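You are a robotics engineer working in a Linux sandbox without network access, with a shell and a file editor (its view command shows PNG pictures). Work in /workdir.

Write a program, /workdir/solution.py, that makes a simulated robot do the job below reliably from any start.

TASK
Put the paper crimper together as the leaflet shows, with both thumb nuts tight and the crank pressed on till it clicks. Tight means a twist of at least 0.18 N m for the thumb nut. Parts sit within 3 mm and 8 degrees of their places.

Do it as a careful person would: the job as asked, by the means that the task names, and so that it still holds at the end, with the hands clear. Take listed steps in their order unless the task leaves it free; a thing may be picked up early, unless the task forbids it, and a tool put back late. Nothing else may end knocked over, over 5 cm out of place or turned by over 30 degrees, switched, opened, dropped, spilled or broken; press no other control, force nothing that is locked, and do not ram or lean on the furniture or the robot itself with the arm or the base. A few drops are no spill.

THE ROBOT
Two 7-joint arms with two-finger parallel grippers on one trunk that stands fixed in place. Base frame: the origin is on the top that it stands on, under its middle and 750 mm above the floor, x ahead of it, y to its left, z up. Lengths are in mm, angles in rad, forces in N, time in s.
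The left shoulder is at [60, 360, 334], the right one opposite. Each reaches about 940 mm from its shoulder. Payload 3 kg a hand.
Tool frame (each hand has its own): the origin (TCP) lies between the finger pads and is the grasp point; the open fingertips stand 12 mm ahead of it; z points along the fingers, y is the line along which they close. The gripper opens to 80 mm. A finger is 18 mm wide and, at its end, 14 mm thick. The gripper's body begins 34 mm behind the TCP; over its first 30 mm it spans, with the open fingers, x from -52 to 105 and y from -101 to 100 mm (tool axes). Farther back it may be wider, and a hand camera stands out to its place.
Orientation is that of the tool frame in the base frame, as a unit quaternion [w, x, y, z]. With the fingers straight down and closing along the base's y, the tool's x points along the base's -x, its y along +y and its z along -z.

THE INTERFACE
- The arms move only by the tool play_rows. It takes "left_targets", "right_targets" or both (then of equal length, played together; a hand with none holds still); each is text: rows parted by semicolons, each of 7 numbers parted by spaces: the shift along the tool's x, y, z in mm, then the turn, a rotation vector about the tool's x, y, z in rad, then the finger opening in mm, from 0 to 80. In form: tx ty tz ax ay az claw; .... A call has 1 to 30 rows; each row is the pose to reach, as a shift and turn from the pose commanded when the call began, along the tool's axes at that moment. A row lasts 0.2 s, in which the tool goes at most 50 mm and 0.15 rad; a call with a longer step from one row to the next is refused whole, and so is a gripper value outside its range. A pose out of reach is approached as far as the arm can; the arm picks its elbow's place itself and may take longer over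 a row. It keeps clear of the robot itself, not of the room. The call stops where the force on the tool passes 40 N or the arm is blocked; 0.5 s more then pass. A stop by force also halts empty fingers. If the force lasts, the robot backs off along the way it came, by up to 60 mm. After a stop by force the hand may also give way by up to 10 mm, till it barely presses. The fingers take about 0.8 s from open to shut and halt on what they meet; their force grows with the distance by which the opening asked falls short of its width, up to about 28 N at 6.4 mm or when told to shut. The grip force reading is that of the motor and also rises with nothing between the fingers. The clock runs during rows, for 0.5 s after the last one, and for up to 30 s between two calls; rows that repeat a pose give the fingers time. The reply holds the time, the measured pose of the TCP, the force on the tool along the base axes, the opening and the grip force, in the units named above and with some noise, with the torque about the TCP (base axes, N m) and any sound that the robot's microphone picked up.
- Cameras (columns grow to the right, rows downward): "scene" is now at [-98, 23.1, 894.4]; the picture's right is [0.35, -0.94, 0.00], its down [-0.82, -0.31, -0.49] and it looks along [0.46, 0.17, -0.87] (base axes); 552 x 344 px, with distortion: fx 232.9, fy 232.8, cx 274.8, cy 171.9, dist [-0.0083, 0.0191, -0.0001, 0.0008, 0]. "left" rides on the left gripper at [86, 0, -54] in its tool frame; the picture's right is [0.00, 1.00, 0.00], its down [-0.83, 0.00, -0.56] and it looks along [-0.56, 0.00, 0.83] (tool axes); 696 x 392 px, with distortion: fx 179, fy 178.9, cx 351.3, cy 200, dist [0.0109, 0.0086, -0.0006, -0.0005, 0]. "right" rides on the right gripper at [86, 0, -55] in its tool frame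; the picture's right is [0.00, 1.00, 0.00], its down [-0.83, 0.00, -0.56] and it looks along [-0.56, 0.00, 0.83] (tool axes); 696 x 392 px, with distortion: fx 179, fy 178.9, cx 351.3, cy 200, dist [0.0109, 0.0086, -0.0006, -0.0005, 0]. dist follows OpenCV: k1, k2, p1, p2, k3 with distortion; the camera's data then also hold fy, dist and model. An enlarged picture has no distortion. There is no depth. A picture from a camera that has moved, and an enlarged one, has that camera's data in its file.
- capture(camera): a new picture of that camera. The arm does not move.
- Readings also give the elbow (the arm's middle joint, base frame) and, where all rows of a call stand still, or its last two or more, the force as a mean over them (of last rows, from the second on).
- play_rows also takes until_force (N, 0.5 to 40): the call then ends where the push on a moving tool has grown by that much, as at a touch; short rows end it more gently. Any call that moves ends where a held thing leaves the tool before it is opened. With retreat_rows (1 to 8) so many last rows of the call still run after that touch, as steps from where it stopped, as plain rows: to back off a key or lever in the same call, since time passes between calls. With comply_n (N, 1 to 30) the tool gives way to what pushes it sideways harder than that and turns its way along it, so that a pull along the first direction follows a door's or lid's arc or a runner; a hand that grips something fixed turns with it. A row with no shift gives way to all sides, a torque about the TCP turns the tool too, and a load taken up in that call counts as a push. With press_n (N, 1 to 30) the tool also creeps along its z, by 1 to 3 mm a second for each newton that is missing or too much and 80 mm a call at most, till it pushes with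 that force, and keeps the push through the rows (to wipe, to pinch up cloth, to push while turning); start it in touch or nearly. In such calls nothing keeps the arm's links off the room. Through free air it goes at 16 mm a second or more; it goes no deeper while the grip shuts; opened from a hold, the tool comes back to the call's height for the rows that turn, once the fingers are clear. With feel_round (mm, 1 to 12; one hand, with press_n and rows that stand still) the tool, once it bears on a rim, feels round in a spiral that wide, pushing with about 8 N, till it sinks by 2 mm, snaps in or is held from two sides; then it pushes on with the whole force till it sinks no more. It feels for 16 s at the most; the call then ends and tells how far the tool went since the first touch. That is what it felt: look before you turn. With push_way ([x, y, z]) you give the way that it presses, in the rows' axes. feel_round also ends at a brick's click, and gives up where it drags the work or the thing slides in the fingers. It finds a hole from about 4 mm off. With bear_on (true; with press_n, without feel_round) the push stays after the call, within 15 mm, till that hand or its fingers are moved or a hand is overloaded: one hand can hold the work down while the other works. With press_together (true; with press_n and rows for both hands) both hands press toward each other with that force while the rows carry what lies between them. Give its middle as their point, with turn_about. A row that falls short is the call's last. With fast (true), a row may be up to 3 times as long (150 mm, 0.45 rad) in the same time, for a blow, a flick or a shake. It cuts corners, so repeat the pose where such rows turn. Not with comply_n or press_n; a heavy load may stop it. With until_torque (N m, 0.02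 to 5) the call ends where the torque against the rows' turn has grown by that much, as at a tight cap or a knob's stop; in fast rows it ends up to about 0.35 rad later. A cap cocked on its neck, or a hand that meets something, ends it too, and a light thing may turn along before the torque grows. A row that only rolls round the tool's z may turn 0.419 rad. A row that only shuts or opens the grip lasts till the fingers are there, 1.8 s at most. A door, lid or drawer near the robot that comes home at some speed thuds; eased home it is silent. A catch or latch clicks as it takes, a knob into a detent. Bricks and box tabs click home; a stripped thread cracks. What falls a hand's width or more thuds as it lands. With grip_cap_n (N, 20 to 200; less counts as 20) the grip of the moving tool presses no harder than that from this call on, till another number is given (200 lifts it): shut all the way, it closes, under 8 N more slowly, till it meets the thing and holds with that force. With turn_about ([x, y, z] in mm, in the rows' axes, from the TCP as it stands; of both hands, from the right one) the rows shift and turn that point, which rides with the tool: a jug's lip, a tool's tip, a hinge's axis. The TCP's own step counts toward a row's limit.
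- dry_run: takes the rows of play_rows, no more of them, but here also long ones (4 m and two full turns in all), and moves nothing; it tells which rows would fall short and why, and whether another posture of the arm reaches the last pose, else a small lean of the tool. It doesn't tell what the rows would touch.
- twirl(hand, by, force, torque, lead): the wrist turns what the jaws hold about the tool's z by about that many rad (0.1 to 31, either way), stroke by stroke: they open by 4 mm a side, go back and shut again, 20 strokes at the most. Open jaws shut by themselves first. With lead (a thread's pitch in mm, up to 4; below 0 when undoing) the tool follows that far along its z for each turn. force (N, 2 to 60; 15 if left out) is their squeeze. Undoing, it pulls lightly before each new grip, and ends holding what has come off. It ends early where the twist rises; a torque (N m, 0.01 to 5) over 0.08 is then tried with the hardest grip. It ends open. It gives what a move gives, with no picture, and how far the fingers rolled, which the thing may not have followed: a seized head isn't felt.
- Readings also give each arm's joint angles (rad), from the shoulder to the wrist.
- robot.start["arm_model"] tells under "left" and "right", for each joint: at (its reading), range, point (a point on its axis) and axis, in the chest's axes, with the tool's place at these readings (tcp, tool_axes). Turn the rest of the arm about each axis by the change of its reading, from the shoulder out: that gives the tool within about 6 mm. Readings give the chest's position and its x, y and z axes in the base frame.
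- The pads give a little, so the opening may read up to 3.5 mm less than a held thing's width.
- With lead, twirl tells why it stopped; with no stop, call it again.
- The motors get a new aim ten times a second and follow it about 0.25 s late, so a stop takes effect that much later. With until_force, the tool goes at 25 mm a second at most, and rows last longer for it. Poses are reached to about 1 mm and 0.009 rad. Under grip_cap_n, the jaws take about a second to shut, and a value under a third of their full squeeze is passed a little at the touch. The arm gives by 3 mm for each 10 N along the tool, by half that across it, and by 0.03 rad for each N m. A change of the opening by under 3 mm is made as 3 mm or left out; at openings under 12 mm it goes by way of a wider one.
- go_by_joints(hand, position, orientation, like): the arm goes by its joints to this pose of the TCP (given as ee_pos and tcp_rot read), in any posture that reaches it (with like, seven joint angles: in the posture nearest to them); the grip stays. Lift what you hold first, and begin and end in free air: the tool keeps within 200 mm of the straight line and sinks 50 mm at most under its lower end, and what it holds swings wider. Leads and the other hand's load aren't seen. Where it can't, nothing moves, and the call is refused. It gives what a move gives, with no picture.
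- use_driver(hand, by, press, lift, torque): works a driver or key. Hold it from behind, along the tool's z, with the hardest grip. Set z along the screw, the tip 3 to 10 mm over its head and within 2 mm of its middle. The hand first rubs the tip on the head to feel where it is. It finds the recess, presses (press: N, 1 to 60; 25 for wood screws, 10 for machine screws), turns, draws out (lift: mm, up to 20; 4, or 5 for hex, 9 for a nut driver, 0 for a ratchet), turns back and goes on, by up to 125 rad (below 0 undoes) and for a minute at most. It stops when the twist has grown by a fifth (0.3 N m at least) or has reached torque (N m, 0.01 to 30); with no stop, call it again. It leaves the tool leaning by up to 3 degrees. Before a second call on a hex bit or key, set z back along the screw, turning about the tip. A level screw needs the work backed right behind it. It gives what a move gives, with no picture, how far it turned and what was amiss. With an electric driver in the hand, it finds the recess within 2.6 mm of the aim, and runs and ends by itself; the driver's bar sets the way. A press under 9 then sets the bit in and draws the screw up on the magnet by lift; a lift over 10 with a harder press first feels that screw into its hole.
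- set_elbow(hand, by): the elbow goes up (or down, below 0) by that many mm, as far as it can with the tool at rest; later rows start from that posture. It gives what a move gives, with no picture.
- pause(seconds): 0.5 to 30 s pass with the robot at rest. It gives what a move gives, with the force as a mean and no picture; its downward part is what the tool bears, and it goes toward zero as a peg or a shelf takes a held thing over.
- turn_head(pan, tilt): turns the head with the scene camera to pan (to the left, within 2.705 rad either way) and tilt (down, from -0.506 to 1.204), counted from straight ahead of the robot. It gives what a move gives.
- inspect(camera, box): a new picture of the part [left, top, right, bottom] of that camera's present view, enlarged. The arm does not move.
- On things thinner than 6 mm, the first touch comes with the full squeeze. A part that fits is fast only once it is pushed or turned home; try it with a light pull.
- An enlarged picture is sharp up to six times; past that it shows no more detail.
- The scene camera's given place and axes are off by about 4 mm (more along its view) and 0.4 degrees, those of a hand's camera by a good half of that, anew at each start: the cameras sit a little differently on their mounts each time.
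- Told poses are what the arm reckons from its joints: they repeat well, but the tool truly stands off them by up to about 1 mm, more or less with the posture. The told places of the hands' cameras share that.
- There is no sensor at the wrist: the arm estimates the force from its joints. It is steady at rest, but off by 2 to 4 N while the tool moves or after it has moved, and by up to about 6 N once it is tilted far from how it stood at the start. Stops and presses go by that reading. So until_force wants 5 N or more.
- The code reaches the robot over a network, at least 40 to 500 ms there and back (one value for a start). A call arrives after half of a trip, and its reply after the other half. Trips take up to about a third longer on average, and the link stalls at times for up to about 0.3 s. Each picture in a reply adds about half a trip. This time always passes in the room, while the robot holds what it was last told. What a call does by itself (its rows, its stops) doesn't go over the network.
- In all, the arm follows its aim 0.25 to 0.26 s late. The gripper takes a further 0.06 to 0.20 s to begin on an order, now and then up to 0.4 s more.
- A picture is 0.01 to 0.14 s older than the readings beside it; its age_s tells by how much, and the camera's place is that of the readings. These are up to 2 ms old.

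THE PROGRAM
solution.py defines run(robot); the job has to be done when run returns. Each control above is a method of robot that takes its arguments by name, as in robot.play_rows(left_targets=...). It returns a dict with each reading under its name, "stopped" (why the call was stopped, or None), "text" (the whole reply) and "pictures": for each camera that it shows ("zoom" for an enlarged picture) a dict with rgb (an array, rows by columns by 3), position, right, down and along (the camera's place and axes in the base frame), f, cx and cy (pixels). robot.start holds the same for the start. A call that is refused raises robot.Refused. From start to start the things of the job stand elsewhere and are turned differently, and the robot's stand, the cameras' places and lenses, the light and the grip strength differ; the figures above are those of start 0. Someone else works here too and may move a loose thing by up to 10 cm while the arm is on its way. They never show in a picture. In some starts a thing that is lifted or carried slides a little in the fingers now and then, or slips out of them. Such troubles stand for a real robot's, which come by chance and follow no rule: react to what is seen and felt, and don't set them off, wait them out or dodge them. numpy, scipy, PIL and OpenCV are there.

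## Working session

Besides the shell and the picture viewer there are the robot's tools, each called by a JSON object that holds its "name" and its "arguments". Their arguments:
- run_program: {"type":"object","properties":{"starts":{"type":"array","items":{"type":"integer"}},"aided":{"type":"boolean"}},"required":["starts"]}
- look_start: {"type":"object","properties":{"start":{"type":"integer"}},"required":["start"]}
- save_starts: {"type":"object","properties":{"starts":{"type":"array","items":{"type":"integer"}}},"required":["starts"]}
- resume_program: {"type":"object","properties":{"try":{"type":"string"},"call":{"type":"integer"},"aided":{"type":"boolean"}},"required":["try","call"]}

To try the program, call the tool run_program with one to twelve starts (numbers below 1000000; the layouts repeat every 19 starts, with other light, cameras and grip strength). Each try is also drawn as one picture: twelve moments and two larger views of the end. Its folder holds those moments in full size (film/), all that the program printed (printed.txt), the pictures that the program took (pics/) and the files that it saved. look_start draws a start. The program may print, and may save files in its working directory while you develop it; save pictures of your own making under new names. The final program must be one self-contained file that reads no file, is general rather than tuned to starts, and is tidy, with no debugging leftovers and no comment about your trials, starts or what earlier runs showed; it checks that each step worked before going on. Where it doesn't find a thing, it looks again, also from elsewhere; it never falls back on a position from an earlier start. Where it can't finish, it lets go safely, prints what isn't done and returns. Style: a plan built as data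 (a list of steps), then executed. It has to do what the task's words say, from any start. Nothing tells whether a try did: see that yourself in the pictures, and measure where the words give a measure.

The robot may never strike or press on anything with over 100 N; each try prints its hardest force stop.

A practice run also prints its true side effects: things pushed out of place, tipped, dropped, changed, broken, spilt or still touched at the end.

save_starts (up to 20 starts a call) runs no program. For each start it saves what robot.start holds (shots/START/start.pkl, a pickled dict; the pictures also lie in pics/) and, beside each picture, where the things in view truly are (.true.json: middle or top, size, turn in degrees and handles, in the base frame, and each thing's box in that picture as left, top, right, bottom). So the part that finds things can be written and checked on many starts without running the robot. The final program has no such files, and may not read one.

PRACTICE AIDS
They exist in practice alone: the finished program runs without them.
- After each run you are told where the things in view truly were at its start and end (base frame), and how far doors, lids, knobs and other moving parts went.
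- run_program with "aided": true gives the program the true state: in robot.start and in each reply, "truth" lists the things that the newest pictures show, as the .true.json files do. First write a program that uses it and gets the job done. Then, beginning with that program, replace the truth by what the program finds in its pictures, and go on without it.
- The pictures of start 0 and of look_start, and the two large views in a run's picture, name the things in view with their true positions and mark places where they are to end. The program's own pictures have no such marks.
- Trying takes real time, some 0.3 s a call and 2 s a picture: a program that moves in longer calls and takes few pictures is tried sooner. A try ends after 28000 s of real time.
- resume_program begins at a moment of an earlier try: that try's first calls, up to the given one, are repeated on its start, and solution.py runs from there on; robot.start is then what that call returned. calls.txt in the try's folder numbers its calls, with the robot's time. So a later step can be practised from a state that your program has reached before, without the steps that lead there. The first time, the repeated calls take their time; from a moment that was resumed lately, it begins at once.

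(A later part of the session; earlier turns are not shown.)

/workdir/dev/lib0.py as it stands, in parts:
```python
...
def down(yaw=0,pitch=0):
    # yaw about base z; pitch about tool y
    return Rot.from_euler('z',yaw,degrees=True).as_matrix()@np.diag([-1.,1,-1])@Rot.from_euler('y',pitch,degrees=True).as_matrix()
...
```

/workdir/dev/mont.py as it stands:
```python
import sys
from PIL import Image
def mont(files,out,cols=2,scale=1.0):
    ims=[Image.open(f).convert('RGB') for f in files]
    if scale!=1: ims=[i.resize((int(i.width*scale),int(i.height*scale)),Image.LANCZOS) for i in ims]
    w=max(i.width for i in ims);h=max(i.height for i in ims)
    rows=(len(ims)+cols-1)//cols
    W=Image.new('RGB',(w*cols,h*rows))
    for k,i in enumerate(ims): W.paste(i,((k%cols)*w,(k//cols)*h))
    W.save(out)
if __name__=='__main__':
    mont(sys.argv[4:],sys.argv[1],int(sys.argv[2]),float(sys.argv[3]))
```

View /workdir/dev/m1.png

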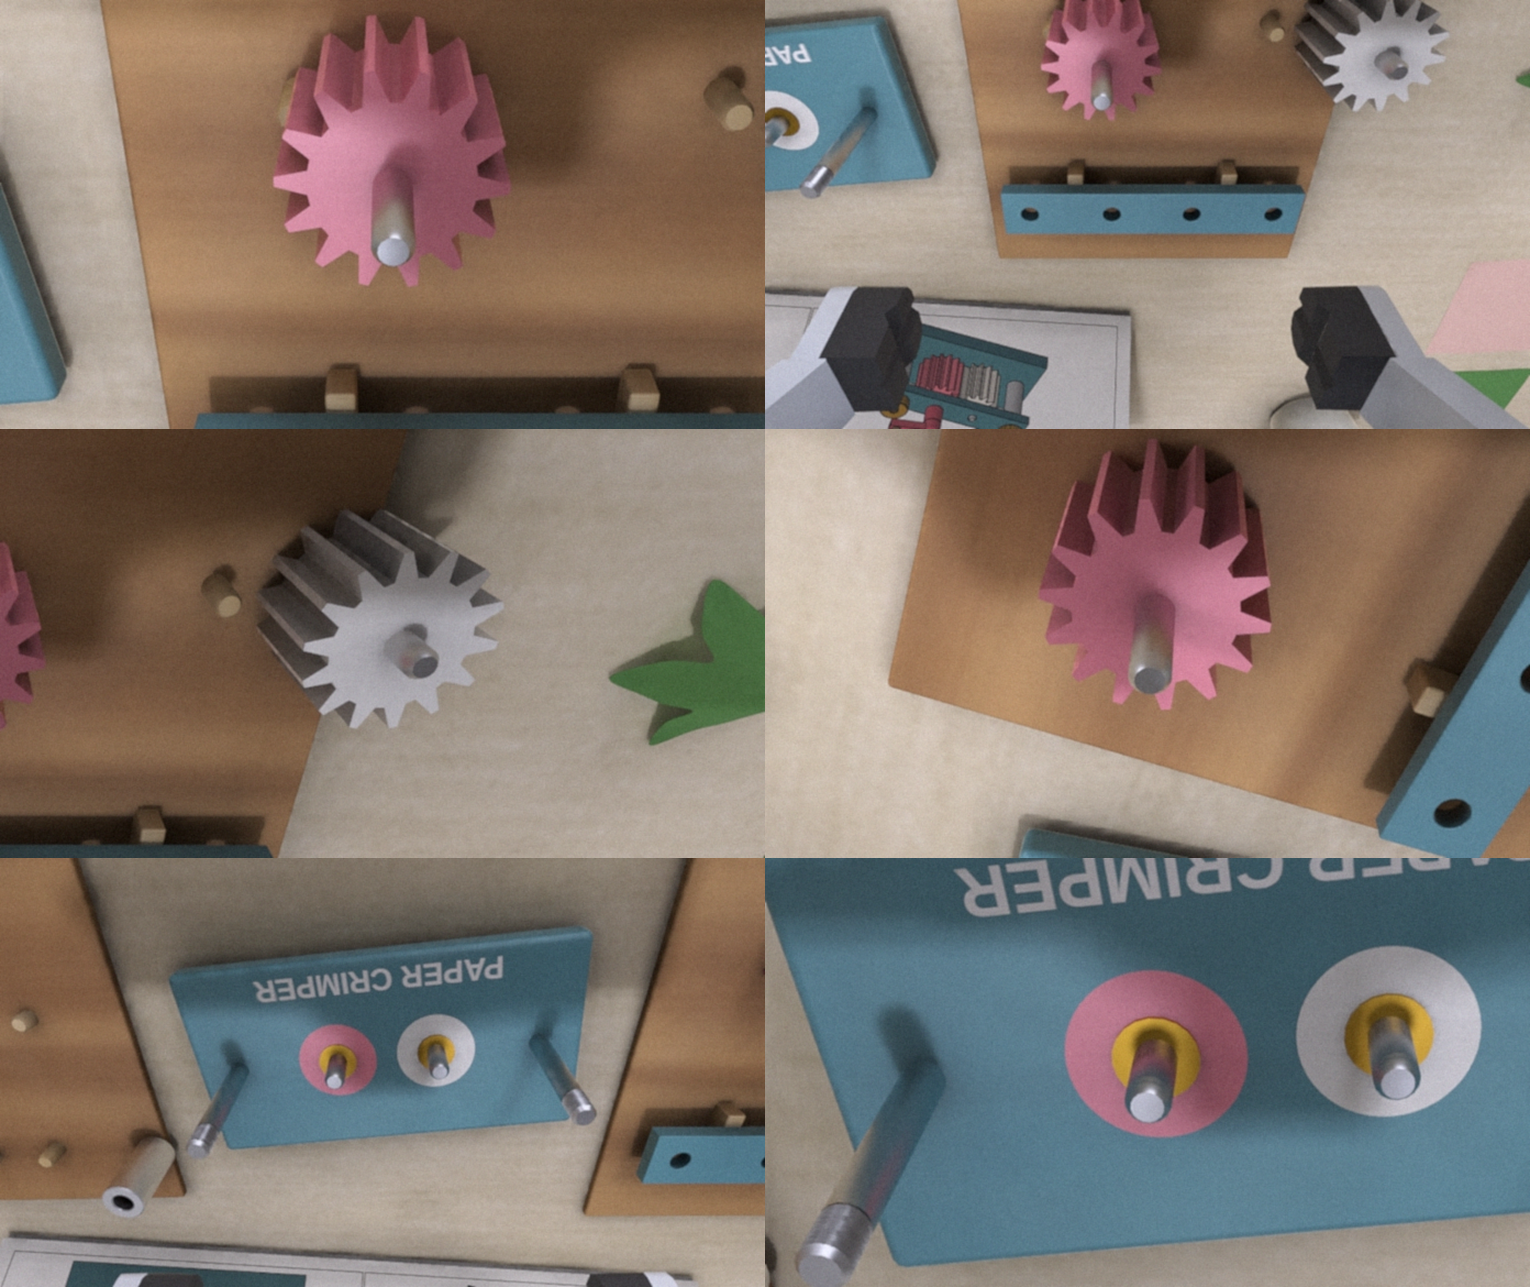

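View /workdir/dev/m2.png

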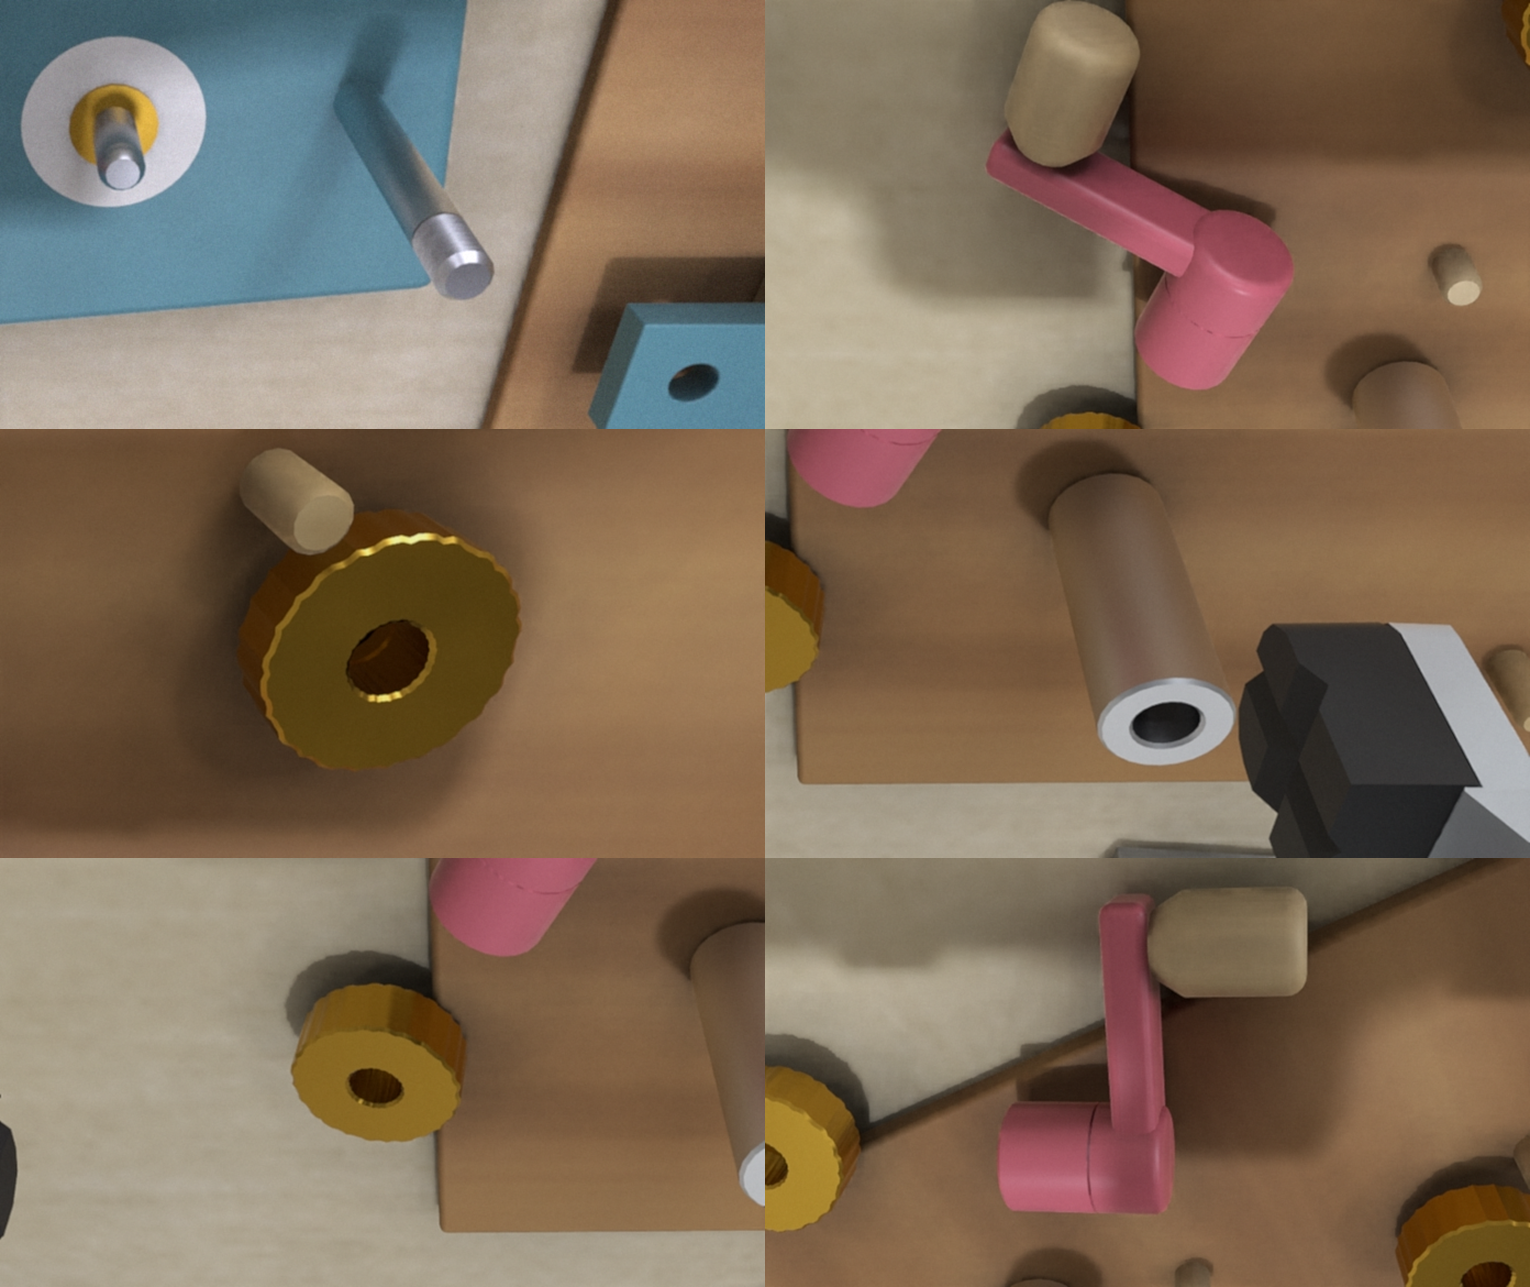

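```bash
cd /workdir; cat > dev/kin.py <<'EOF'
import numpy as np
from scipy.spatial.transform import Rotation as Rot
class Chain:
    def __init__(self, start, side):
        m = start['arm_model'][side]
        axes = np.array(start['chest axes'], float).T
        origin = np.array(start['chest position'], float)
        self.at = np.array(m['at'])
        self.low, self.high = np.array(m['range']).T
        self.point = np.array(m['point']) @ axes.T + origin
        self.axis = np.array(m['axis']) @ axes.T
        self.axis /= np.linalg.norm(self.axis, axis=1)[:, None]
        self.tcp = axes @ m['tcp'] + origin
        self.tool = Rot.from_matrix(axes @ np.array(m['tool_axes']).T).as_matrix()
        self.cross = np.array([np.cross(np.eye(3), a) for a in self.axis])
    def forward(self, q):
        n = len(q)
        R = np.tile(np.eye(3), (n, 1, 1)); t = np.zeros((n, 3))
        pts = np.empty((n, 7, 3)); axs = np.empty((n, 7, 3))
        for i in range(7):
            pts[:, i] = R @ self.point[i] + t
            axs[:, i] = R @ self.axis[i]
            a = (q[:, i] - self.at[i])[:, None, None]; K = self.cross[i]
            R = R @ (np.eye(3) + np.sin(a) * K + (1 - np.cos(a)) * (K @ K))
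            t = pts[:, i] - R @ self.point[i]
        return R @ self.tcp + t, R @ self.tool, pts, axs
    def solve(self, p, R, q, rounds=60, pull=0.25):
        q = q.copy()
        mid, half = (self.low + self.high) / 2, (self.high - self.low) / 2
        for k in range(rounds):
            p0, R0, pts, axs = self.forward(q)
            e = np.c_[(p - p0) / 300, Rot.from_matrix(R @ R0.transpose(0, 2, 1)).as_rotvec()]
            J = np.concatenate([np.cross(axs, p0[:, None] - pts) / 300, axs], 2).transpose(0, 2, 1)
            inv = J.transpose(0, 2, 1) @ np.linalg.inv(J @ J.transpose(0, 2, 1) + 1e-3 * np.eye(6))
            u = (q - mid) / half
            want = -u ** 5 - 0.5 * u * [0, 0, 1, 0, 0, 0, 0]
            want *= pull * (k < rounds - 8)
            step = want + (inv @ (e - (J @ want[..., None])[..., 0])[..., None])[..., 0]
            step *= (0.4 / np.maximum(np.abs(step).max(1), 0.4))[:, None]
            q = np.clip(q + step, self.low, self.high)
        ok = np.abs(e).max(1) < 0.004
        return q, np.where(ok, np.minimum(q - self.low, self.high - q).min(1), -1.0)
EOF
cat > dev/t1.py <<'EOF'
import sys,pickle,time; sys.path.insert(0,'dev')
from kin import *
from lib0 import down
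d=pickle.load(open('shots/1/start.pkl','rb'))
for side in ['left','right']:
    c=Chain(d,side)
    q=np.array([d[side+'_joint angles']])
    print(c.forward(q)[:2])
c=Chain(d,'left')
print(c.forward(np.array([[-0.642, -1.075, 0.962, 2.782, 0.843, 1.302, -0.34]]))[0],[361.6, 251.4, 268.5])
c=Chain(d,'right')
print(c.forward(np.array([[-0.557, -1.105, 1.663, 3.032, 1.606, 1.098, -1.539]]))[0],[283.8, -245.3, 84.2])
# horizontal-tool feasibility at the base, right arm
for P in ([265,-10,80],[310,40,80],[345,36,80],[267,104,80]):
  for tilt in (90,70,50):
    out=[]
    az=np.arange(0,360,30)
    Rs=np.array([down(a,tilt) for a in az])
    best=np.full(len(az),-1.);bq=np.zeros((len(az),7))
    t=time.time()
    for q5 in (-1.5,0,1.5):
      for q7 in (-2.5,-.8,1):
        q,m=c.solve(np.tile(P,(len(az),1)),Rs,np.tile([1,0,0,2.2,q5,1.0,q7],(len(az),1)))
        bq[m>best]=q[m>best];best=np.maximum(best,m)
    print(P,tilt,best, '%.2f'%(time.time()-t))
print([ (a,R[:,2].round(1),R[:,0].round(1)) for a,R in zip(az,Rs)][:4])
EOF
python3 dev/t1.py
```

```text
(array([[671.83, 135.17, 326.95]]), array([[[-1.,  0., -0.],
        [ 0.,  1.,  0.],
        [ 0.,  0., -1.]]]))
(array([[ 526.68, -326.09,  254.55]]), array([[[-1.,  0., -0.],
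        [ 0.,  1.,  0.],
        [ 0.,  0., -1.]]]))
[[361.77 251.48 268.24]] [361.6, 251.4, 268.5]
[[ 284.45 -244.92   84.53]] [283.8, -245.3, 84.2]
[265, -10, 80] 90 [0.88 0.75 0.69 0.75 0.88 0.85 0.54 0.29 0.24 0.31 0.55 0.85] 0.13
[265, -10, 80] 70 [ 0.97  0.99  0.95  0.99  0.98  0.7   0.43  0.24 -1.    0.25  0.44  0.7 ] 0.13
[265, -10, 80] 50 [ 0.77  0.93  1.    0.94  0.77  0.57  0.39  0.31 -1.    0.33  0.4   0.57] 0.13
[310, 40, 80] 90 [0.74 0.55 0.44 0.57 0.77 0.94 0.68 0.44 0.39 0.47 0.72 0.93] 0.14
[310, 40, 80] 70 [ 0.97  0.82  0.77  0.84  0.99  0.87  0.59  0.41 -1.    0.43  0.63  0.91] 0.14
[310, 40, 80] 50 [ 1.01  1.07  1.03  1.08  0.99  0.75  0.57  0.5  -1.    0.51  0.59  0.78] 0.14
[345, 36, 80] 90 [0.68 0.45 0.32 0.54 0.76 0.94 0.68 0.46 0.41 0.53 0.8  0.88] 0.14
[345, 36, 80] 70 [ 0.91  0.76  0.72  0.81  0.98  0.88  0.61  0.38 -1.    0.5   0.7   1.  ] 0.14
[345, 36, 80] 50 [1.1  1.02 0.99 1.05 1.01 0.77 0.6  0.42 0.07 0.56 0.65 0.86] 0.14
[267, 104, 80] 90 [ 0.72  0.46 -1.    0.3   0.62  0.84  0.86  0.58  0.32  0.52  0.74  0.92] 0.14
[267, 104, 80] 70 [ 0.93  0.75  0.64  0.69  0.86  1.04  0.76  0.55 -1.    0.37  0.67  0.94] 0.13
[267, 104, 80] 50 [1.08 1.   0.94 0.97 1.07 0.93 0.71 0.62 0.04 0.43 0.66 0.83] 0.13
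[(np.int64(0), array([-0.8,  0. , -0.6]), array([-0.6,  0. ,  0.8])), (np.int64(30), array([-0.7, -0.4, -0.6]), array([-0.6, -0.3,  0.8])), (np.int64(60), array([-0.4, -0.7, -0.6]), array([-0.3, -0.6,  0.8])), (np.int64(90), array([-0. , -0.8, -0.6]), array([-0. , -0.6,  0.8]))]
```

```bash
cd /workdir; cat > dev/lib1.py <<'EOF'
import numpy as np, pickle, time
from scipy.spatial.transform import Rotation as Rot
np.set_printoptions(precision=2,suppress=True,linewidth=200)
def quatR(q): return Rot.from_quat([q[1],q[2],q[3],q[0]]).as_matrix()
def Rquat(R):
    q=Rot.from_matrix(R).as_quat(); return [float(v) for v in (q[3],q[0],q[1],q[2])]
def down(yaw=0,pitch=0):
    return Rot.from_euler('z',yaw,degrees=True).as_matrix()@np.diag([-1.,1,-1])@Rot.from_euler('y',pitch,degrees=True).as_matrix()
def proj(p, X):
    d=np.array(X,float)-p['position']
    z=d@p['along']
    return np.array([p['cx']+p['f']*(d@p['right'])/z, p['cy']+p['f']*(d@p['down'])/z])
class World:
    def __init__(s,robot):
        s.r=robot; s.last=robot.start; s.truth={}; s.log=[]; s.take(robot.start)
    def take(s,rep):
        if 'left_ee_pos' in rep: s.last=rep
        for t in rep.get('truth') or []:
            if 'centre' not in t: continue
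            key=t['name']
            if key in('spacer sleeve','thumb nut'):
                ks=[k for k in s.truth if k.startswith(key)]
                near=sorted(ks,key=lambda k:np.linalg.norm(np.subtract(s.truth[k]['centre'],t['centre'])))
                if len(ks)==2 or (near and np.linalg.norm(np.subtract(s.truth[near[0]]['centre'],t['centre']))<5): key=near[0]
                else: key=key+str(len(ks))
            s.truth[key]=t
        return rep
    def scene(s,X,mag=6,cam=None):
        p=cam or s.r.start['pictures']['scene']; u,v=proj(p,X); w=276/mag;h=172/mag
        u=np.clip(u,w,552-w);v=np.clip(v,h,344-h)
        return s.take(s.r.inspect(camera='scene',box=[int(u-w),int(v-h),int(u+w),int(v+h)]))
class Arm:
    def __init__(s,W,side):
        s.W=W;s.r=W.r;s.side=side;s.w=80;s.chain=Chain(W.r.start,side)
    def meas(s): return np.array(s.W.last[s.side+'_ee_pos'],float),quatR(s.W.last[s.side+'_tcp_rot'])
    @property
    def q(s): return np.array(s.W.last[s.side+'_joint angles'])
    def rep(s,what,p,R,t0):
        l=s.W.last; mp,mR=s.meas()
        notes=[x for x in l['text'].split('\n') if not x.startswith(('left_','right_','chest','clock','head','left joints','right joints'))]
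        print(s.side,what,np.array(p),'err',mp-p,np.degrees(Rot.from_matrix(mR@R.T).as_rotvec()),'F',l[s.side+'_ft_force'],'T',l[s.side+'_torque'],'w',l[s.side+'_width'],l[s.side+'_gripper_force'],'q',s.q,'t',l['clock'],'%.1f'%(time.time()-t0),l['stopped'] or '',notes or '')
    def rows(s,rows,**kw):
        return s.W.take(s.r.play_rows(**{s.side+'_targets':';'.join(' '.join('%.4f'%v for v in r) for r in rows)},**kw))
    def move(s,p=None,R=None,w=None,step=45,hold=0,**kw):
        p0,R0=s.meas()
        p=p0 if p is None else np.array(p,float); R=R0 if R is None else R
        s.w=s.w if w is None else w
        while True:
            p0,R0=s.meas()
            d=R0.T@(p-p0); rv=Rot.from_matrix(R0.T@R).as_rotvec()
            n=max(1,int(np.ceil(max(np.linalg.norm(d)/step,np.linalg.norm(rv)/0.14))))
            m=min(n,30-hold)
            rows=[np.r_[d*k/n,rv*k/n,s.w] for k in range(1,m+1)]
            rows+= [rows[-1]]*hold
            t0=time.time()
            l=s.rows(rows,**kw)
            s.rep('move',p,R,t0)
            if l['stopped'] or m==n or 'out of reach' in l['text']: return l
    def ik(s,P,Rs):
        P=np.array(P,float).reshape(-1,3);Rs=np.array(Rs).reshape(-1,3,3);n=len(P)
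        sg=-1 if s.side=='left' else 1
        az=np.arctan2(P[:,1]+sg*360,P[:,0]-60)*sg
        seeds=[]
        for q5 in (0,-1.5,1.5):
            for q7 in (-2.6,-.8,1):
                q=np.tile([0,0,0,2.2,q5,1.0,q7],(n,1));q[:,0]=az;seeds.append(q)
        q,m=s.chain.solve(np.tile(P,(9,1)),np.tile(Rs,(9,1,1)),np.concatenate(seeds))
        q=q.reshape(9,n,7);m=m.reshape(9,n)
        sc=np.minimum(m,.5)-.05*np.abs(q[:,:,2])-.03*np.abs(q[:,:,4])
        b=sc.argmax(0)
        return q[b,np.arange(n)],m[b,np.arange(n)]
    def go(s,p,R):
        q,m=s.ik(p,R); t0=time.time()
        try:
            l=s.W.take(s.r.go_by_joints(hand=s.side,position=[float(v) for v in p],orientation=Rquat(R),like=[float(v) for v in q[0]]))
        except s.r.Refused as e:
            print(s.side,'go refused',np.array(p),q,m,e); return None
        s.rep('go',p,R,t0); print('     like',q[0],m)
        return l
    def cam(s):
        p,R=s.meas(); st=s.r.start['pictures'][s.side]
        return dict(position=p+R@[86,0,-54.5],right=R@[0,1,0],down=R@[-.8267,0,-.5626],along=R@[-.5626,0,.8267],f=st['f'],cx=st['cx'],cy=st['cy'])
    def zoom(s,X,mag=6,tag=''):
        u,v=proj(s.cam(),X); w=348/mag;h=196/mag
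        u=np.clip(u,w,696-w);v=np.clip(v,h,392-h)
        r=s.W.take(s.r.inspect(camera=s.side,box=[int(u-w),int(v-h),int(u+w),int(v+h)]))
        z=dict(r['pictures']['zoom']); z.update(tag=tag,side=s.side,tool=s.meas(),width=s.W.last[s.side+'_width'],truth=dict(s.W.truth),aim=np.array(X,float))
        s.W.log.append(z)
        return z
    def aimpose(s,X,dist,yaw,pitch):
        R=down(yaw,pitch)
        c=np.array(X,float)-dist*(R@[-.5626,0,.8267])
        return c-R@[86,0,-54.5],R
EOF
cat dev/kin.py dev/lib1.py > solution.py; cat >> solution.py <<'EOF'
def run(robot):
    W=World(robot); L=Arm(W,'left');R=Arm(W,'right')
    for a in (L,R):
        p,_=a.meas(); a.move([p[0],p[1],max(p[2],340)])
    L.go([330,560,420],down(35))
    C=robot.start['pictures']['scene']['position']
    P=np.array([330,-20,330.]); v=(C-P)/np.linalg.norm(C-P)
    z=np.array([0,1.,0]); z-=v*(z@v); z/=np.linalg.norm(z)
    R1=np.c_[np.cross(v,z),v,z]
    R2=np.c_[v,np.cross(z,v),z]
    for Rm in (R1,R2):
        R.go(P,Rm)
        W.scene(P-Rm[:,2]*110,1.8); W.scene(P-Rm[:,2]*30,4)
    R.go([330,-60,300],down(-90,90))
    L.go(*L.aimpose([330,-60,300],200,180+90,70))
    L.zoom([330,-60,300],3); L.zoom([370,-60,300],6)
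    L.go(*L.aimpose([370,-60,300],180,-60,70))
    L.zoom([370,-60,300],6);
    L.zoom(L.meas()[0]+L.meas()[1]@[0,40,0],6)
    L.move(w=20); L.zoom(L.meas()[0],5)
    L.move(w=0); L.zoom(L.meas()[0],5)
    pickle.dump(W.log,open('log.pkl','wb'))
EOF
```

```text
(no output)
```

{"name": "run_program", "arguments": {"starts": [1], "aided": true}}

```text
start 1: the program ran to its end; ended at 23 s after 20 calls; force stops 0; side effects: none; picture: runs/004_start1/film.png
truly, at the start (base frame, mm): crimper base middle [311.0, 44.0, 38.0], turned -84.0 degrees; idler roller middle [265.0, 329.0, 30.0], turned 91.0 degrees; drive roller middle [269.0, 218.0, 38.0], turned -41.0 degrees; spacer sleeve middle [368.0, -73.0, 26.0], turned -91.0 degrees; spacer sleeve middle [330.0, -198.0, 26.0], turned 19.0 degrees; bridge plate middle [360.0, 245.0, 22.0], turned -90.0 degrees; thumb nut middle [248.0, -182.0, 13.0], turned 157.0 degrees; thumb nut middle [350.0, -256.0, 8.0], turned -166.0 degrees; crank middle [282.0, -246.0, 13.0], turned -113.0 degrees; glue nozzle middle [530.0, -395.0, 169.0], turned to 120.0 degrees (shut 0.0, open 120.0); glue bottle collar middle [530.0, -395.0, 150.0], turned -128.0 degrees; glue bottle middle [530.0, -395.0, 78.0], turned -128.0 degrees; narrow three-petal cone middle [650.0, -360.0, 27.0], its own corners [[624.0, -332.0, 2.0], [638.0, -398.0, 2.0], [675.0, -388.0, 2.0], [680.0, -333.0, 1.0]], 67% lying open; flattened three-petal cone middle [650.0, -260.0, 12.0], its own corners [[642.0, -239.0, 1.0], [615.0, -288.0, 0.0], [701.0, -304.0, 5.0], [647.0, -238.0, 3.0]], 64% lying open; wide three-petal cone middle [650.0, -460.0, 18.0], its own corners [[614.0, -426.0, 16.0], [622.0, -500.0, 9.0], [641.0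, -499.0, 30.0], [675.0, -454.0, 3.0]], 52% lying open; crimper leaflet middle [546.0, 21.0, 133.0], turned -96.0 degrees
truly, at the end (base frame, mm): crimper base middle [311.0, 44.0, 38.0], turned -84.0 degrees; idler roller middle [265.0, 329.0, 30.0], turned 91.0 degrees; drive roller middle [269.0, 218.0, 38.0], turned -41.0 degrees; spacer sleeve middle [368.0, -73.0, 26.0], turned -91.0 degrees; spacer sleeve middle [330.0, -198.0, 26.0], turned 19.0 degrees; bridge plate middle [360.0, 245.0, 22.0], turned -90.0 degrees; thumb nut middle [248.0, -182.0, 13.0], turned 157.0 degrees; thumb nut middle [350.0, -256.0, 8.0], turned -166.0 degrees; crank middle [282.0, -246.0, 13.0], turned -113.0 degrees; crimper leaflet middle [546.0, 21.0, 133.0], turned -96.0 degrees; fittings board middle [302.0, -159.0, 12.0], turned -89.0 degrees; large paper leaf middle [307.0, 535.0, 3.0], its own corners [[284.0, 542.0, 9.0], [294.0, 502.0, 3.0], [329.0, 526.0, 8.0], [315.0, 577.0, 1.0]], 100% lying open; small paper leaf middle [358.0, 545.0, 2.0], its own corners [[349.0, 576.0, 1.0], [342.0, 536.0, 7.0], [366.0, 514.0, 0.0], [375.0, 552.0, 7.0]], 100% lying open; paper calyx middle [288.0, 451.0, 17.0], its own corners [[267.0, 472.0, 0.0], [262.0, 437.0, 0.0], [294.0, 422.0, 0.0], [302.0, 478.0, 0.0]], 100% lying open; medium paper leaf middle [255.0, 550.0, 2.0], its own corners [[247.0, 587.0, 1.0], [235.0, 541.0, 8.0], [267.0, 522.0, 3.0], [275.0, 557.0, 8.0]], 100% lying open; roller board middle [315.0, 245.0, 11.0], turned -90.0 degrees
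truly, parts that move: glue nozzle turns from 0 (shut) to 120 (open) degrees: 120 at the start, 120 to 120 on the way, 120 at the end
left move [671.6 135.6 340. ] err [0.1 0.2 0.1] [0. 0. 0.] F [1.0, -1.0, -1.2] T [0.16, 0.02, -0.02] w 80.0 0.1 q [ 0.27  0.31  0.09  1.63 -0.03  1.2   0.37] t 1.4 1.9  
right move [ 526.5 -326.4  340. ] err [-0.1  0.1  0.4] [-0.   -0.11  0.11] F [0.5, 3.0, -0.2] T [-0.3, 0.05, -0.03] w 80.0 0.0 q [-0.   -0.25  0.07  2.32  0.02  1.06  0.06] t 2.5 1.6  
left go [330 560 420] err [-0.2  0.  -0.1] [-0.14  0.07 -0.2 ] F [1.2, -0.6, 0.0] T [0.26, 0.02, -0.06] w 80.0 0.1 q [-0.63 -0.71 -0.01  2.49 -0.    1.36 -0.02] t 5.3 4.0  
     like [-0.65 -0.72  0.01  2.5   0.    1.36 -0.03] [0.54]
right go [330. -20. 330.] err [0.1 0.3 0.2] [-0.   -0.02  0.21] F [0.3, 2.7, -2.5] T [0.21, -0.09, 0.17] w 80.0 0.1 q [ 0.72 -0.41 -0.15  2.87  2.01  1.13 -1.65] t 9.1 6.3  
     like [ 0.75 -0.42 -0.18  2.87  2.01  1.12 -1.66] [0.17]
right go [330. -20. 330.] err [ 0.   0.2 -0.2] [-0.03 -0.04 -0.05] F [-0.3, 2.5, -1.0] T [0.18, -0.08, 0.05] w 80.0 0.1 q [ 0.77 -0.41 -0.2   2.86  2.01  1.12 -0.09] t 13.1 4.6  
     like [ 0.76 -0.42 -0.19  2.87  2.01  1.12 -0.09] [0.17]
right go [330 -60 300] err [-0.5  0.2  0.4] [-0.11 -0.11 -0.  ] F [0.1, 2.3, -2.3] T [0.32, -0.14, 0.06] w 80.0 0.1 q [ 1.76 -1.37 -1.35  2.89  1.46  0.15  0.37] t 16.9 4.6  
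     like [ 1.95 -1.49 -1.93  2.66 -2.21 -0.25 -2.8 ] [0.24]
left go refused [ 330.   -155.09  362.83] [[ 1.48  1.09 -0.61  0.6  -0.26  2.58 -0.88]] [-1.] it found no way there; nothing moved
left go refused [ 411.7  -132.22  346.6 ] [[ 1.04  0.96 -0.12  0.74 -0.05  2.65 -0.18]] [-1.] it found no way there; nothing moved
left move [329.6 560.1 419.8] err [ 0.2 -0.2  0. ] [-0.14  0.08  0.  ] F [1.2, -0.9, 0.1] T [0.25, 0.01, -0.05] w 20.0 0.0 q [-0.62 -0.71 -0.01  2.49 -0.01  1.36 -0.02] t 21.0 1.9  
left move [329.8 559.9 419.8] err [0.  0.1 0. ] [0. 0. 0.] F [1.3, -0.8, 0.2] T [0.24, 0.02, -0.05] w 0.0 26.8 q [-0.62 -0.71 -0.01  2.49 -0.01  1.36 -0.02] t 22.8 1.6
```

```bash
cd /workdir; P=runs/004_start1/pics; ls $P | grep png | tr '\n' ' '; f=($(ls $P/*zoom*.png)); python3 dev/mont.py dev/m1.png 2 1.3 ${f[@]:0:4};  python3 dev/mont.py dev/m2.png 3 0.8 ${f[@]:7:3}; cat ${f[1]%png}json ${f[3]%png}json
```

```text
000_left.png 000_right.png 000_scene.png 006_zoom.png 007_zoom.png 010_zoom.png 011_zoom.png 014_zoom.png 015_zoom.png 018_zoom.png 019_zoom.png 021_zoom.png 023_zoom.png {"position": [-99.7, 9.3, 889.7], "right": [0.1529, -0.9882, 0.0], "down": [-0.8966, -0.1387, -0.4206], "along": [0.4157, 0.0643, -0.9072], "f": 913.4, "cx": 111.4, "cy": 365.0, "age_s": 0.023}{"position": [-99.7, 9.3, 889.7], "right": [0.1529, -0.9882, 0.0], "down": [-0.8966, -0.1387, -0.4206], "along": [0.4157, 0.0643, -0.9072], "f": 913.4, "cx": 111.4, "cy": 365.0, "age_s": 0.028}
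```

View /workdir/dev/m1.png

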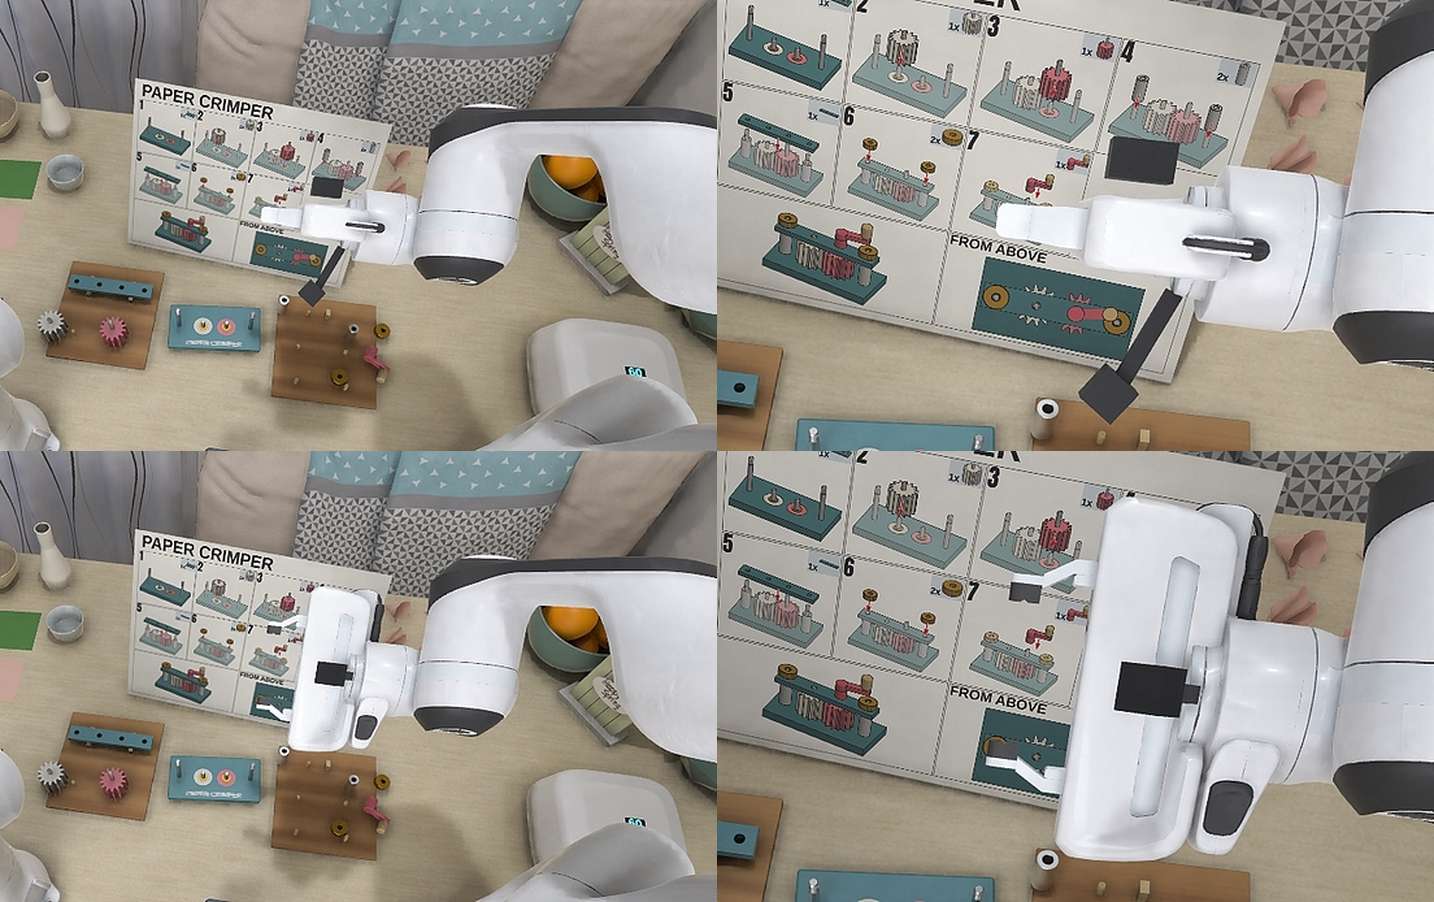

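View /workdir/dev/m2.png

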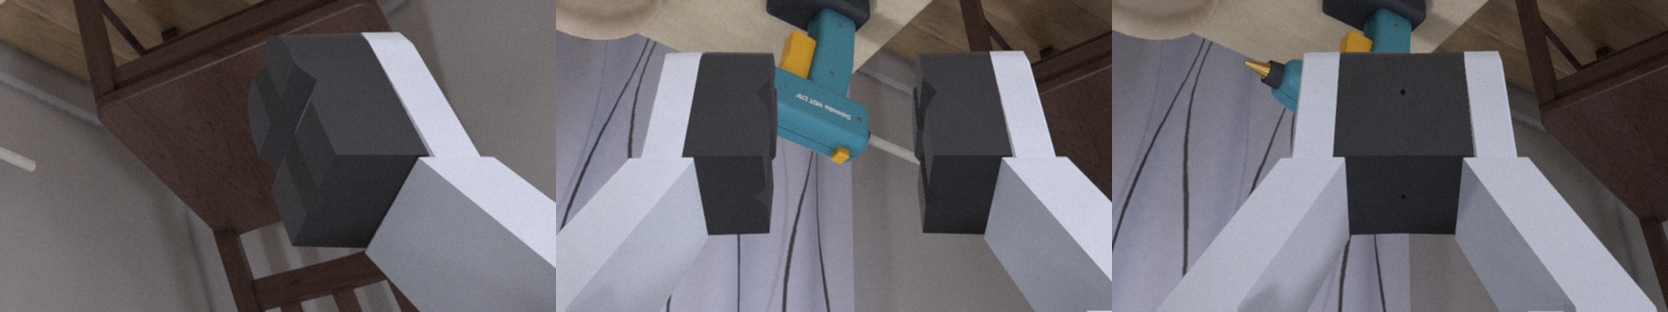

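```bash
cd /workdir; cat dev/kin.py dev/lib1.py > solution.py; cat >> solution.py <<'EOF'
def run(robot):
    W=World(robot); L=Arm(W,'left');R=Arm(W,'right')
    for a in (L,R):
        p,_=a.meas(); a.move([p[0],p[1],max(p[2],340)])
    def park(a):
        s=1 if a is L else -1
        a.go([300,s*640,420],down(s*50))
    park(L);park(R)
    W.take(robot.turn_head(pan=0.0,tilt=1.15))
    rep=W.take(robot.capture(camera='scene')); cam=rep['pictures']['scene']
    W.log.append(dict(cam,tag='full',side='scene',truth=dict(W.truth)))
    for x in (200,380):
        for y in (320,30,-260):
            z=dict(W.scene([x,y,0],1230/cam['f'],cam)['pictures']['zoom']); z.update(tag='tile',side='scene',truth=dict(W.truth)); W.log.append(z)
    T=dict(W.truth)
    B=T['crimper base']; b=np.array(B['centre']); b[2]=12
    for a,names in ((R,['idler roller','drive roller','bridge plate']),(L,['spacer sleeve0','spacer sleeve1','thumb nut0','thumb nut1','crank'])):
        az0=60 if a is R else -60
        a.go([b[0],b[1],250],down(az0))
        y0=90 if a is R else -90
        a.move([b[0],b[1],120],down(y0))
        a.zoom(b,2.2,'base'); a.zoom(b,5,'basez')
        a.move(None,down(0)); a.zoom(b,2.6,'base')
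        a.move(None,down(-y0*.67)); a.zoom(b,2.2,'base')
        a.move([b[0],b[1],160],down(az0))
        for n in names:
            c=np.array(T[n]['centre'])
            h=max(100,c[2]+90)
            sh=np.array([60,-360 if a is R else 360])
            az=np.degrees(np.arctan2(*(c[:2]-sh)[::-1]))
            a.move([c[0],c[1],160],down(az))
            a.move([c[0],c[1],h],down(az))
            mag=2.2 if 'bridge' in n else 4
            a.zoom(c,mag,n)
            a.move(None,down(az+80)); a.zoom(c,mag,n)
            for dy in (0,45,90,135):
                p0,R0=a.meas(); tg=np.array([c[0],c[1],max(c[2]+8,15)])
                rv=Rot.from_matrix(R0.T@down(az+dy-45)).as_rotvec()
                t=robot.dry_run(**{a.side+'_targets':'0 0 0 %f %f %f 40; %f %f %f %f %f %f 40'%(*rv,*(R0.T@(tg-p0)),*rv)})['text'].split('\n')[0]
                if 'short' in t: print('   DRY',n,c,dy-45,t)
            a.move([c[0],c[1],160],down(az))
        p,_=a.meas(); a.move([p[0],p[1],300])
        park(a)
    for z in W.log: z['truth']=T
    pickle.dump(W.log,open('log.pkl','wb'))
EOF
```

```text
(no output)
```

{"name": "run_program", "arguments": {"starts": [2], "aided": true}}

```text
start 2: the program ran to its end; ended at 151 s after 114 calls; force stops 0; side effects: none; picture: runs/005_start2/film.png
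truly, at the start (base frame, mm): crimper base middle [315.0, 40.0, 38.0], turned -90.0 degrees; idler roller middle [220.0, 238.0, 30.0], turned -16.0 degrees; drive roller middle [210.0, 153.0, 36.0], turned -115.0 degrees; spacer sleeve middle [405.0, -205.0, 26.0], turned 18.0 degrees; spacer sleeve middle [224.0, -276.0, 8.0], turned 179.0 degrees; bridge plate middle [360.0, 245.0, 22.0], turned -90.0 degrees; thumb nut middle [206.0, -137.0, 8.0], turned 139.0 degrees; thumb nut middle [262.0, -181.0, 13.0], turned -47.0 degrees; crank middle [285.0, -77.0, 12.0], turned -32.0 degrees; glue nozzle middle [530.0, -395.0, 169.0], turned to 120.0 degrees (shut 0.0, open 120.0); glue bottle collar middle [530.0, -395.0, 150.0], turned -128.0 degrees; glue bottle middle [530.0, -395.0, 78.0], turned -128.0 degrees; crimper leaflet middle [544.0, 30.0, 133.0], turned -93.0 degrees; narrow three-petal cone middle [650.0, -360.0, 27.0], its own corners [[624.0, -332.0, 2.0], [638.0, -398.0, 2.0], [675.0, -388.0, 2.0], [680.0, -333.0, 1.0]], 67% lying open; wide three-petal cone middle [650.0, -460.0, 18.0], its own corners [[614.0, -426.0, 16.0], [622.0, -500.0, 9.0], [641.0, -500.0, 30.0], [675.0, -454.0, 3.0]], 52% lying open; flattened three-petal cone middle [650.0, -260.0, 12.0], its own corners [[642.0, -239.0, 1.0], [615.0, -288.0, 0.0], [701.0, -304.0, 5.0], [647.0, -239.0, 3.0]], 64% lying open
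truly, at the end (base frame, mm): crimper base middle [315.0, 40.0, 38.0], turned -90.0 degrees; idler roller middle [220.0, 238.0, 30.0], turned -16.0 degrees; drive roller middle [210.0, 153.0, 36.0], turned -115.0 degrees; spacer sleeve middle [405.0, -205.0, 26.0], turned 18.0 degrees; spacer sleeve middle [224.0, -276.0, 8.0], turned 179.0 degrees; bridge plate middle [360.0, 245.0, 22.0], turned -90.0 degrees; thumb nut middle [206.0, -137.0, 8.0], turned 139.0 degrees; thumb nut middle [262.0, -181.0, 13.0], turned -47.0 degrees; crank middle [285.0, -77.0, 12.0], turned -32.0 degrees; sixty second key middle [257.0, -639.0, 99.0], slid to -0.0 (shut 0.0, open 2.0); thirty second key middle [257.0, -609.0, 99.0], slid to -0.0 (shut 0.0, open 2.0); rose bouquet middle [477.0, -861.0, 145.0], turned -90.0 degrees; nail lamp middle [298.0, -614.0, 50.0], turned -90.0 degrees; bird house ornament middle [559.0, -657.0, 138.0], turned -144.0 degrees; glue nozzle middle [530.0, -395.0, 169.0], turned to 120.0 degrees (shut 0.0, open 120.0); oval sign middle [550.0, -645.0, 91.0], turned -144.0 degrees
truly, parts that move: glue nozzle turns from 0 (shut) to 120 (open) degrees: 120 at the start, 120 to 120 on the way, 120 at the end; sixty second key slides from 0 (shut) to 2 (open) mm: -0 at the start, -0 to -0 on the way, -0 at the end; thirty second key slides from 0 (shut) to 2 (open) mm: -0 at the start, -0 to -0 on the way, -0 at the end
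.13  0.46  1.15  2.3  -0.63  0.74  0.44] t 113.5 2.2  
left move [ 206. -137.  100.] err [-0.4  0.5 -0.6] [0.32 0.05 0.14] F [-1.6, -2.3, 1.0] T [0.19, -0.15, -0.15] w 79.9 0.1 q [ 0.28  0.58  0.96  2.28 -0.81  0.68  0.55] t 114.7 2.4  
left move [ 205.6 -136.5   99.4] err [ 0.  -0.8  0.6] [-0.01  0.23 -0.06] F [-1.1, -2.7, -0.5] T [0.29, -0.22, -0.03] w 79.9 0.0 q [ 0.52  0.44  0.73  2.31 -0.55  0.56  1.78] t 118.1 4.4  
left move [ 206. -137.  160.] err [ 0.   0.5 -0.1] [-0.02 -0.41 -0.27] F [-2.2, -1.6, -1.5] T [0.18, -0.21, -0.13] w 79.9 0.0 q [ 0.13  0.45  1.15  2.3  -0.64  0.75  0.44] t 123.0 4.4  
left move [ 262. -181.  160.] err [-0.4  0.3  0.1] [-0.19  0.13  0.05] F [-0.2, -0.2, -1.5] T [0.12, -0.14, -0.11] w 79.9 0.1 q [ 0.25  0.58  1.    2.08 -0.66  0.84  0.44] t 124.3 1.8  
left move [ 262. -181.  103.] err [ 0.5  0.3 -0.1] [ 0.19 -0.13  0.05] F [-2.2, -1.7, -0.8] T [0.3, -0.23, -0.07] w 79.9 0.1 q [ 0.34  0.68  0.89  2.07 -0.78  0.77  0.51] t 125.6 1.8  
left move [ 262.5 -180.7  102.9] err [ 0.5 -0.2  0.1] [-0.03  0.34  0.43] F [-3.4, -2.3, -0.2] T [0.27, -0.43, -0.12] w 79.9 0.1 q [ 0.56  0.56  0.65  2.09 -0.53  0.67  1.76] t 129.0 5.4  
left move [ 262. -181.  160.] err [-0.3  0.2  0.4] [-0.29 -0.22 -0.27] F [-0.9, -1.1, 0.2] T [0.11, -0.17, -0.17] w 79.9 0.1 q [ 0.25  0.58  1.    2.09 -0.67  0.84  0.44] t 134.1 4.4  
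left move [285. -77. 160.] err [-0.5  0.3 -0.3] [ 0.08 -0.32  0.08] F [0.1, -3.1, -0.6] T [0.29, -0.07, -0.12] w 79.9 0.0 q [-0.12  0.34  1.19  2.4  -0.53  0.68  0.38] t 135.5 1.9  
left move [285. -77. 102.] err [ 0.2  0.  -0.3] [0.34 0.33 0.08] F [-1.1, -0.3, 0.0] T [0.01, -0.1, -0.08] w 79.9 0.1 q [ 0.09  0.48  0.94  2.38 -0.71  0.6   0.5 ] t 136.8 1.7  
left move [285.2 -77.  101.7] err [-0.4 -0.5  1.2] [-0.02  0.11  0.12] F [-0.1, -2.2, -0.2] T [0.17, -0.1, -0.1] w 79.9 0.0 q [ 0.35  0.35  0.69  2.41 -0.46  0.51  1.73] t 140.2 3.4  
left move [285. -77. 160.] err [ 0.1 -0.3  0.3] [-0.28 -0.23 -0.43] F [-2.4, -0.9, 0.0] T [0.12, -0.22, -0.2] w 79.9 0.2 q [-0.1   0.31  1.16  2.41 -0.48  0.66  0.34] t 145.0 3.5  
left move [285.1 -77.3 300. ] err [ 0.5  0.7 -1. ] [-0.    0.    0.26] F [-2.6, -1.5, -0.1] T [0.11, -0.31, -0.08] w 79.9 0.1 q [-0.8   0.37  1.95  2.3  -0.41  1.02  0.3 ] t 146.9 2.6  
left go [300 640 420] err [0.2 0.3 0.3] [0.1  0.05 0.05] F [-2.2, -2.3, 0.1] T [0.17, -0.24, -0.11] w 79.9 0.1 q [-0.85 -0.6  -0.01  2.42 -0.01  1.32  0.02] t 151.2 5.0  
     like [-0.86 -0.6  -0.    2.42 -0.    1.32  0.01] [0.62]
```

```bash
cd /workdir; ls runs/005_start2; grep -n "DRY\|refused\|reach\|block" runs/005_start2/printed.txt | cut -c1-330
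```

```text
calls.txt
film
film.png
log.pkl
pics
printed.txt
solution.py
38:left move [ 224. -276.  160.] err [ 7.9  2.9 -0.1] [0.21 0.27 0.65] F [-0.9, -2.2, 0.9] T [0.18, -0.1, -0.02] w 79.9 0.1 q [ 0.67  0.68  0.74  1.76 -0.55  0.93  0.33] t 102.5 3.5  ['left hand out of reach, approached as far as the arm can: row 5 (row 5: the arm would meet the other arm; short by 10.0 mm and 0.017 rad)']
39:left move [ 224. -276.  100.] err [ 3.5  1.2 18.9] [-0.16 -0.02  0.24] F [-0.3, -2.3, 1.4] T [0.29, -0.12, -0.1] w 79.9 0.1 q [ 0.67  0.76  0.73  1.76 -0.64  0.87  0.38] t 103.8 1.4  ["left hand out of reach, approached as far as the arm can: row 2 (row 2: the arm would meet the robot's body; short by 19.0 mm and 0.0 rad)"]
41:   DRY spacer sleeve1 [ 224. -276.    8.] 0 left hand would fall short: row 2 (row 2: the arm would meet the robot's body; short by 103.0 mm and 0.0 rad; no clear posture reaches the last pose from here; it does with the tool turned by [-0.122, 0.506, 0.0] rad about the base axes)
42:   DRY spacer sleeve1 [ 224. -276.    8.] 45 left hand would fall short: row 2 (row 2: the arm would meet the robot's body; short by 87.0 mm and 0.0 rad; no clear posture reaches the last pose from here; it does with the tool turned by [-0.227, 0.14, 0.0] rad about the base axes)
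43:   DRY spacer sleeve1 [ 224. -276.    8.] 90 left hand would fall short: row 2 (row 2: the arm would meet the robot's body; short by 87.0 mm and 0.0 rad; no clear posture reaches the last pose from here; it does with the tool turned by [-0.454, 0.262, 0.0] rad about the base axes)
44:left move [ 224. -276.  160.] err [  2.2   1.3 -28.9] [ 0.36 -0.12 56.2 ] F [-1.2, -1.0, -1.2] T [0.16, -0.17, -0.07] w 79.9 0.0 q [ 0.67  0.74  0.74  1.76 -0.62  0.9   1.35] t 111.1 2.0  ['left hand out of reach, approached as far as the arm can: row 4 (row 4: the arm would meet the other arm; short by 3.0 mm and 0.087 rad)'
```

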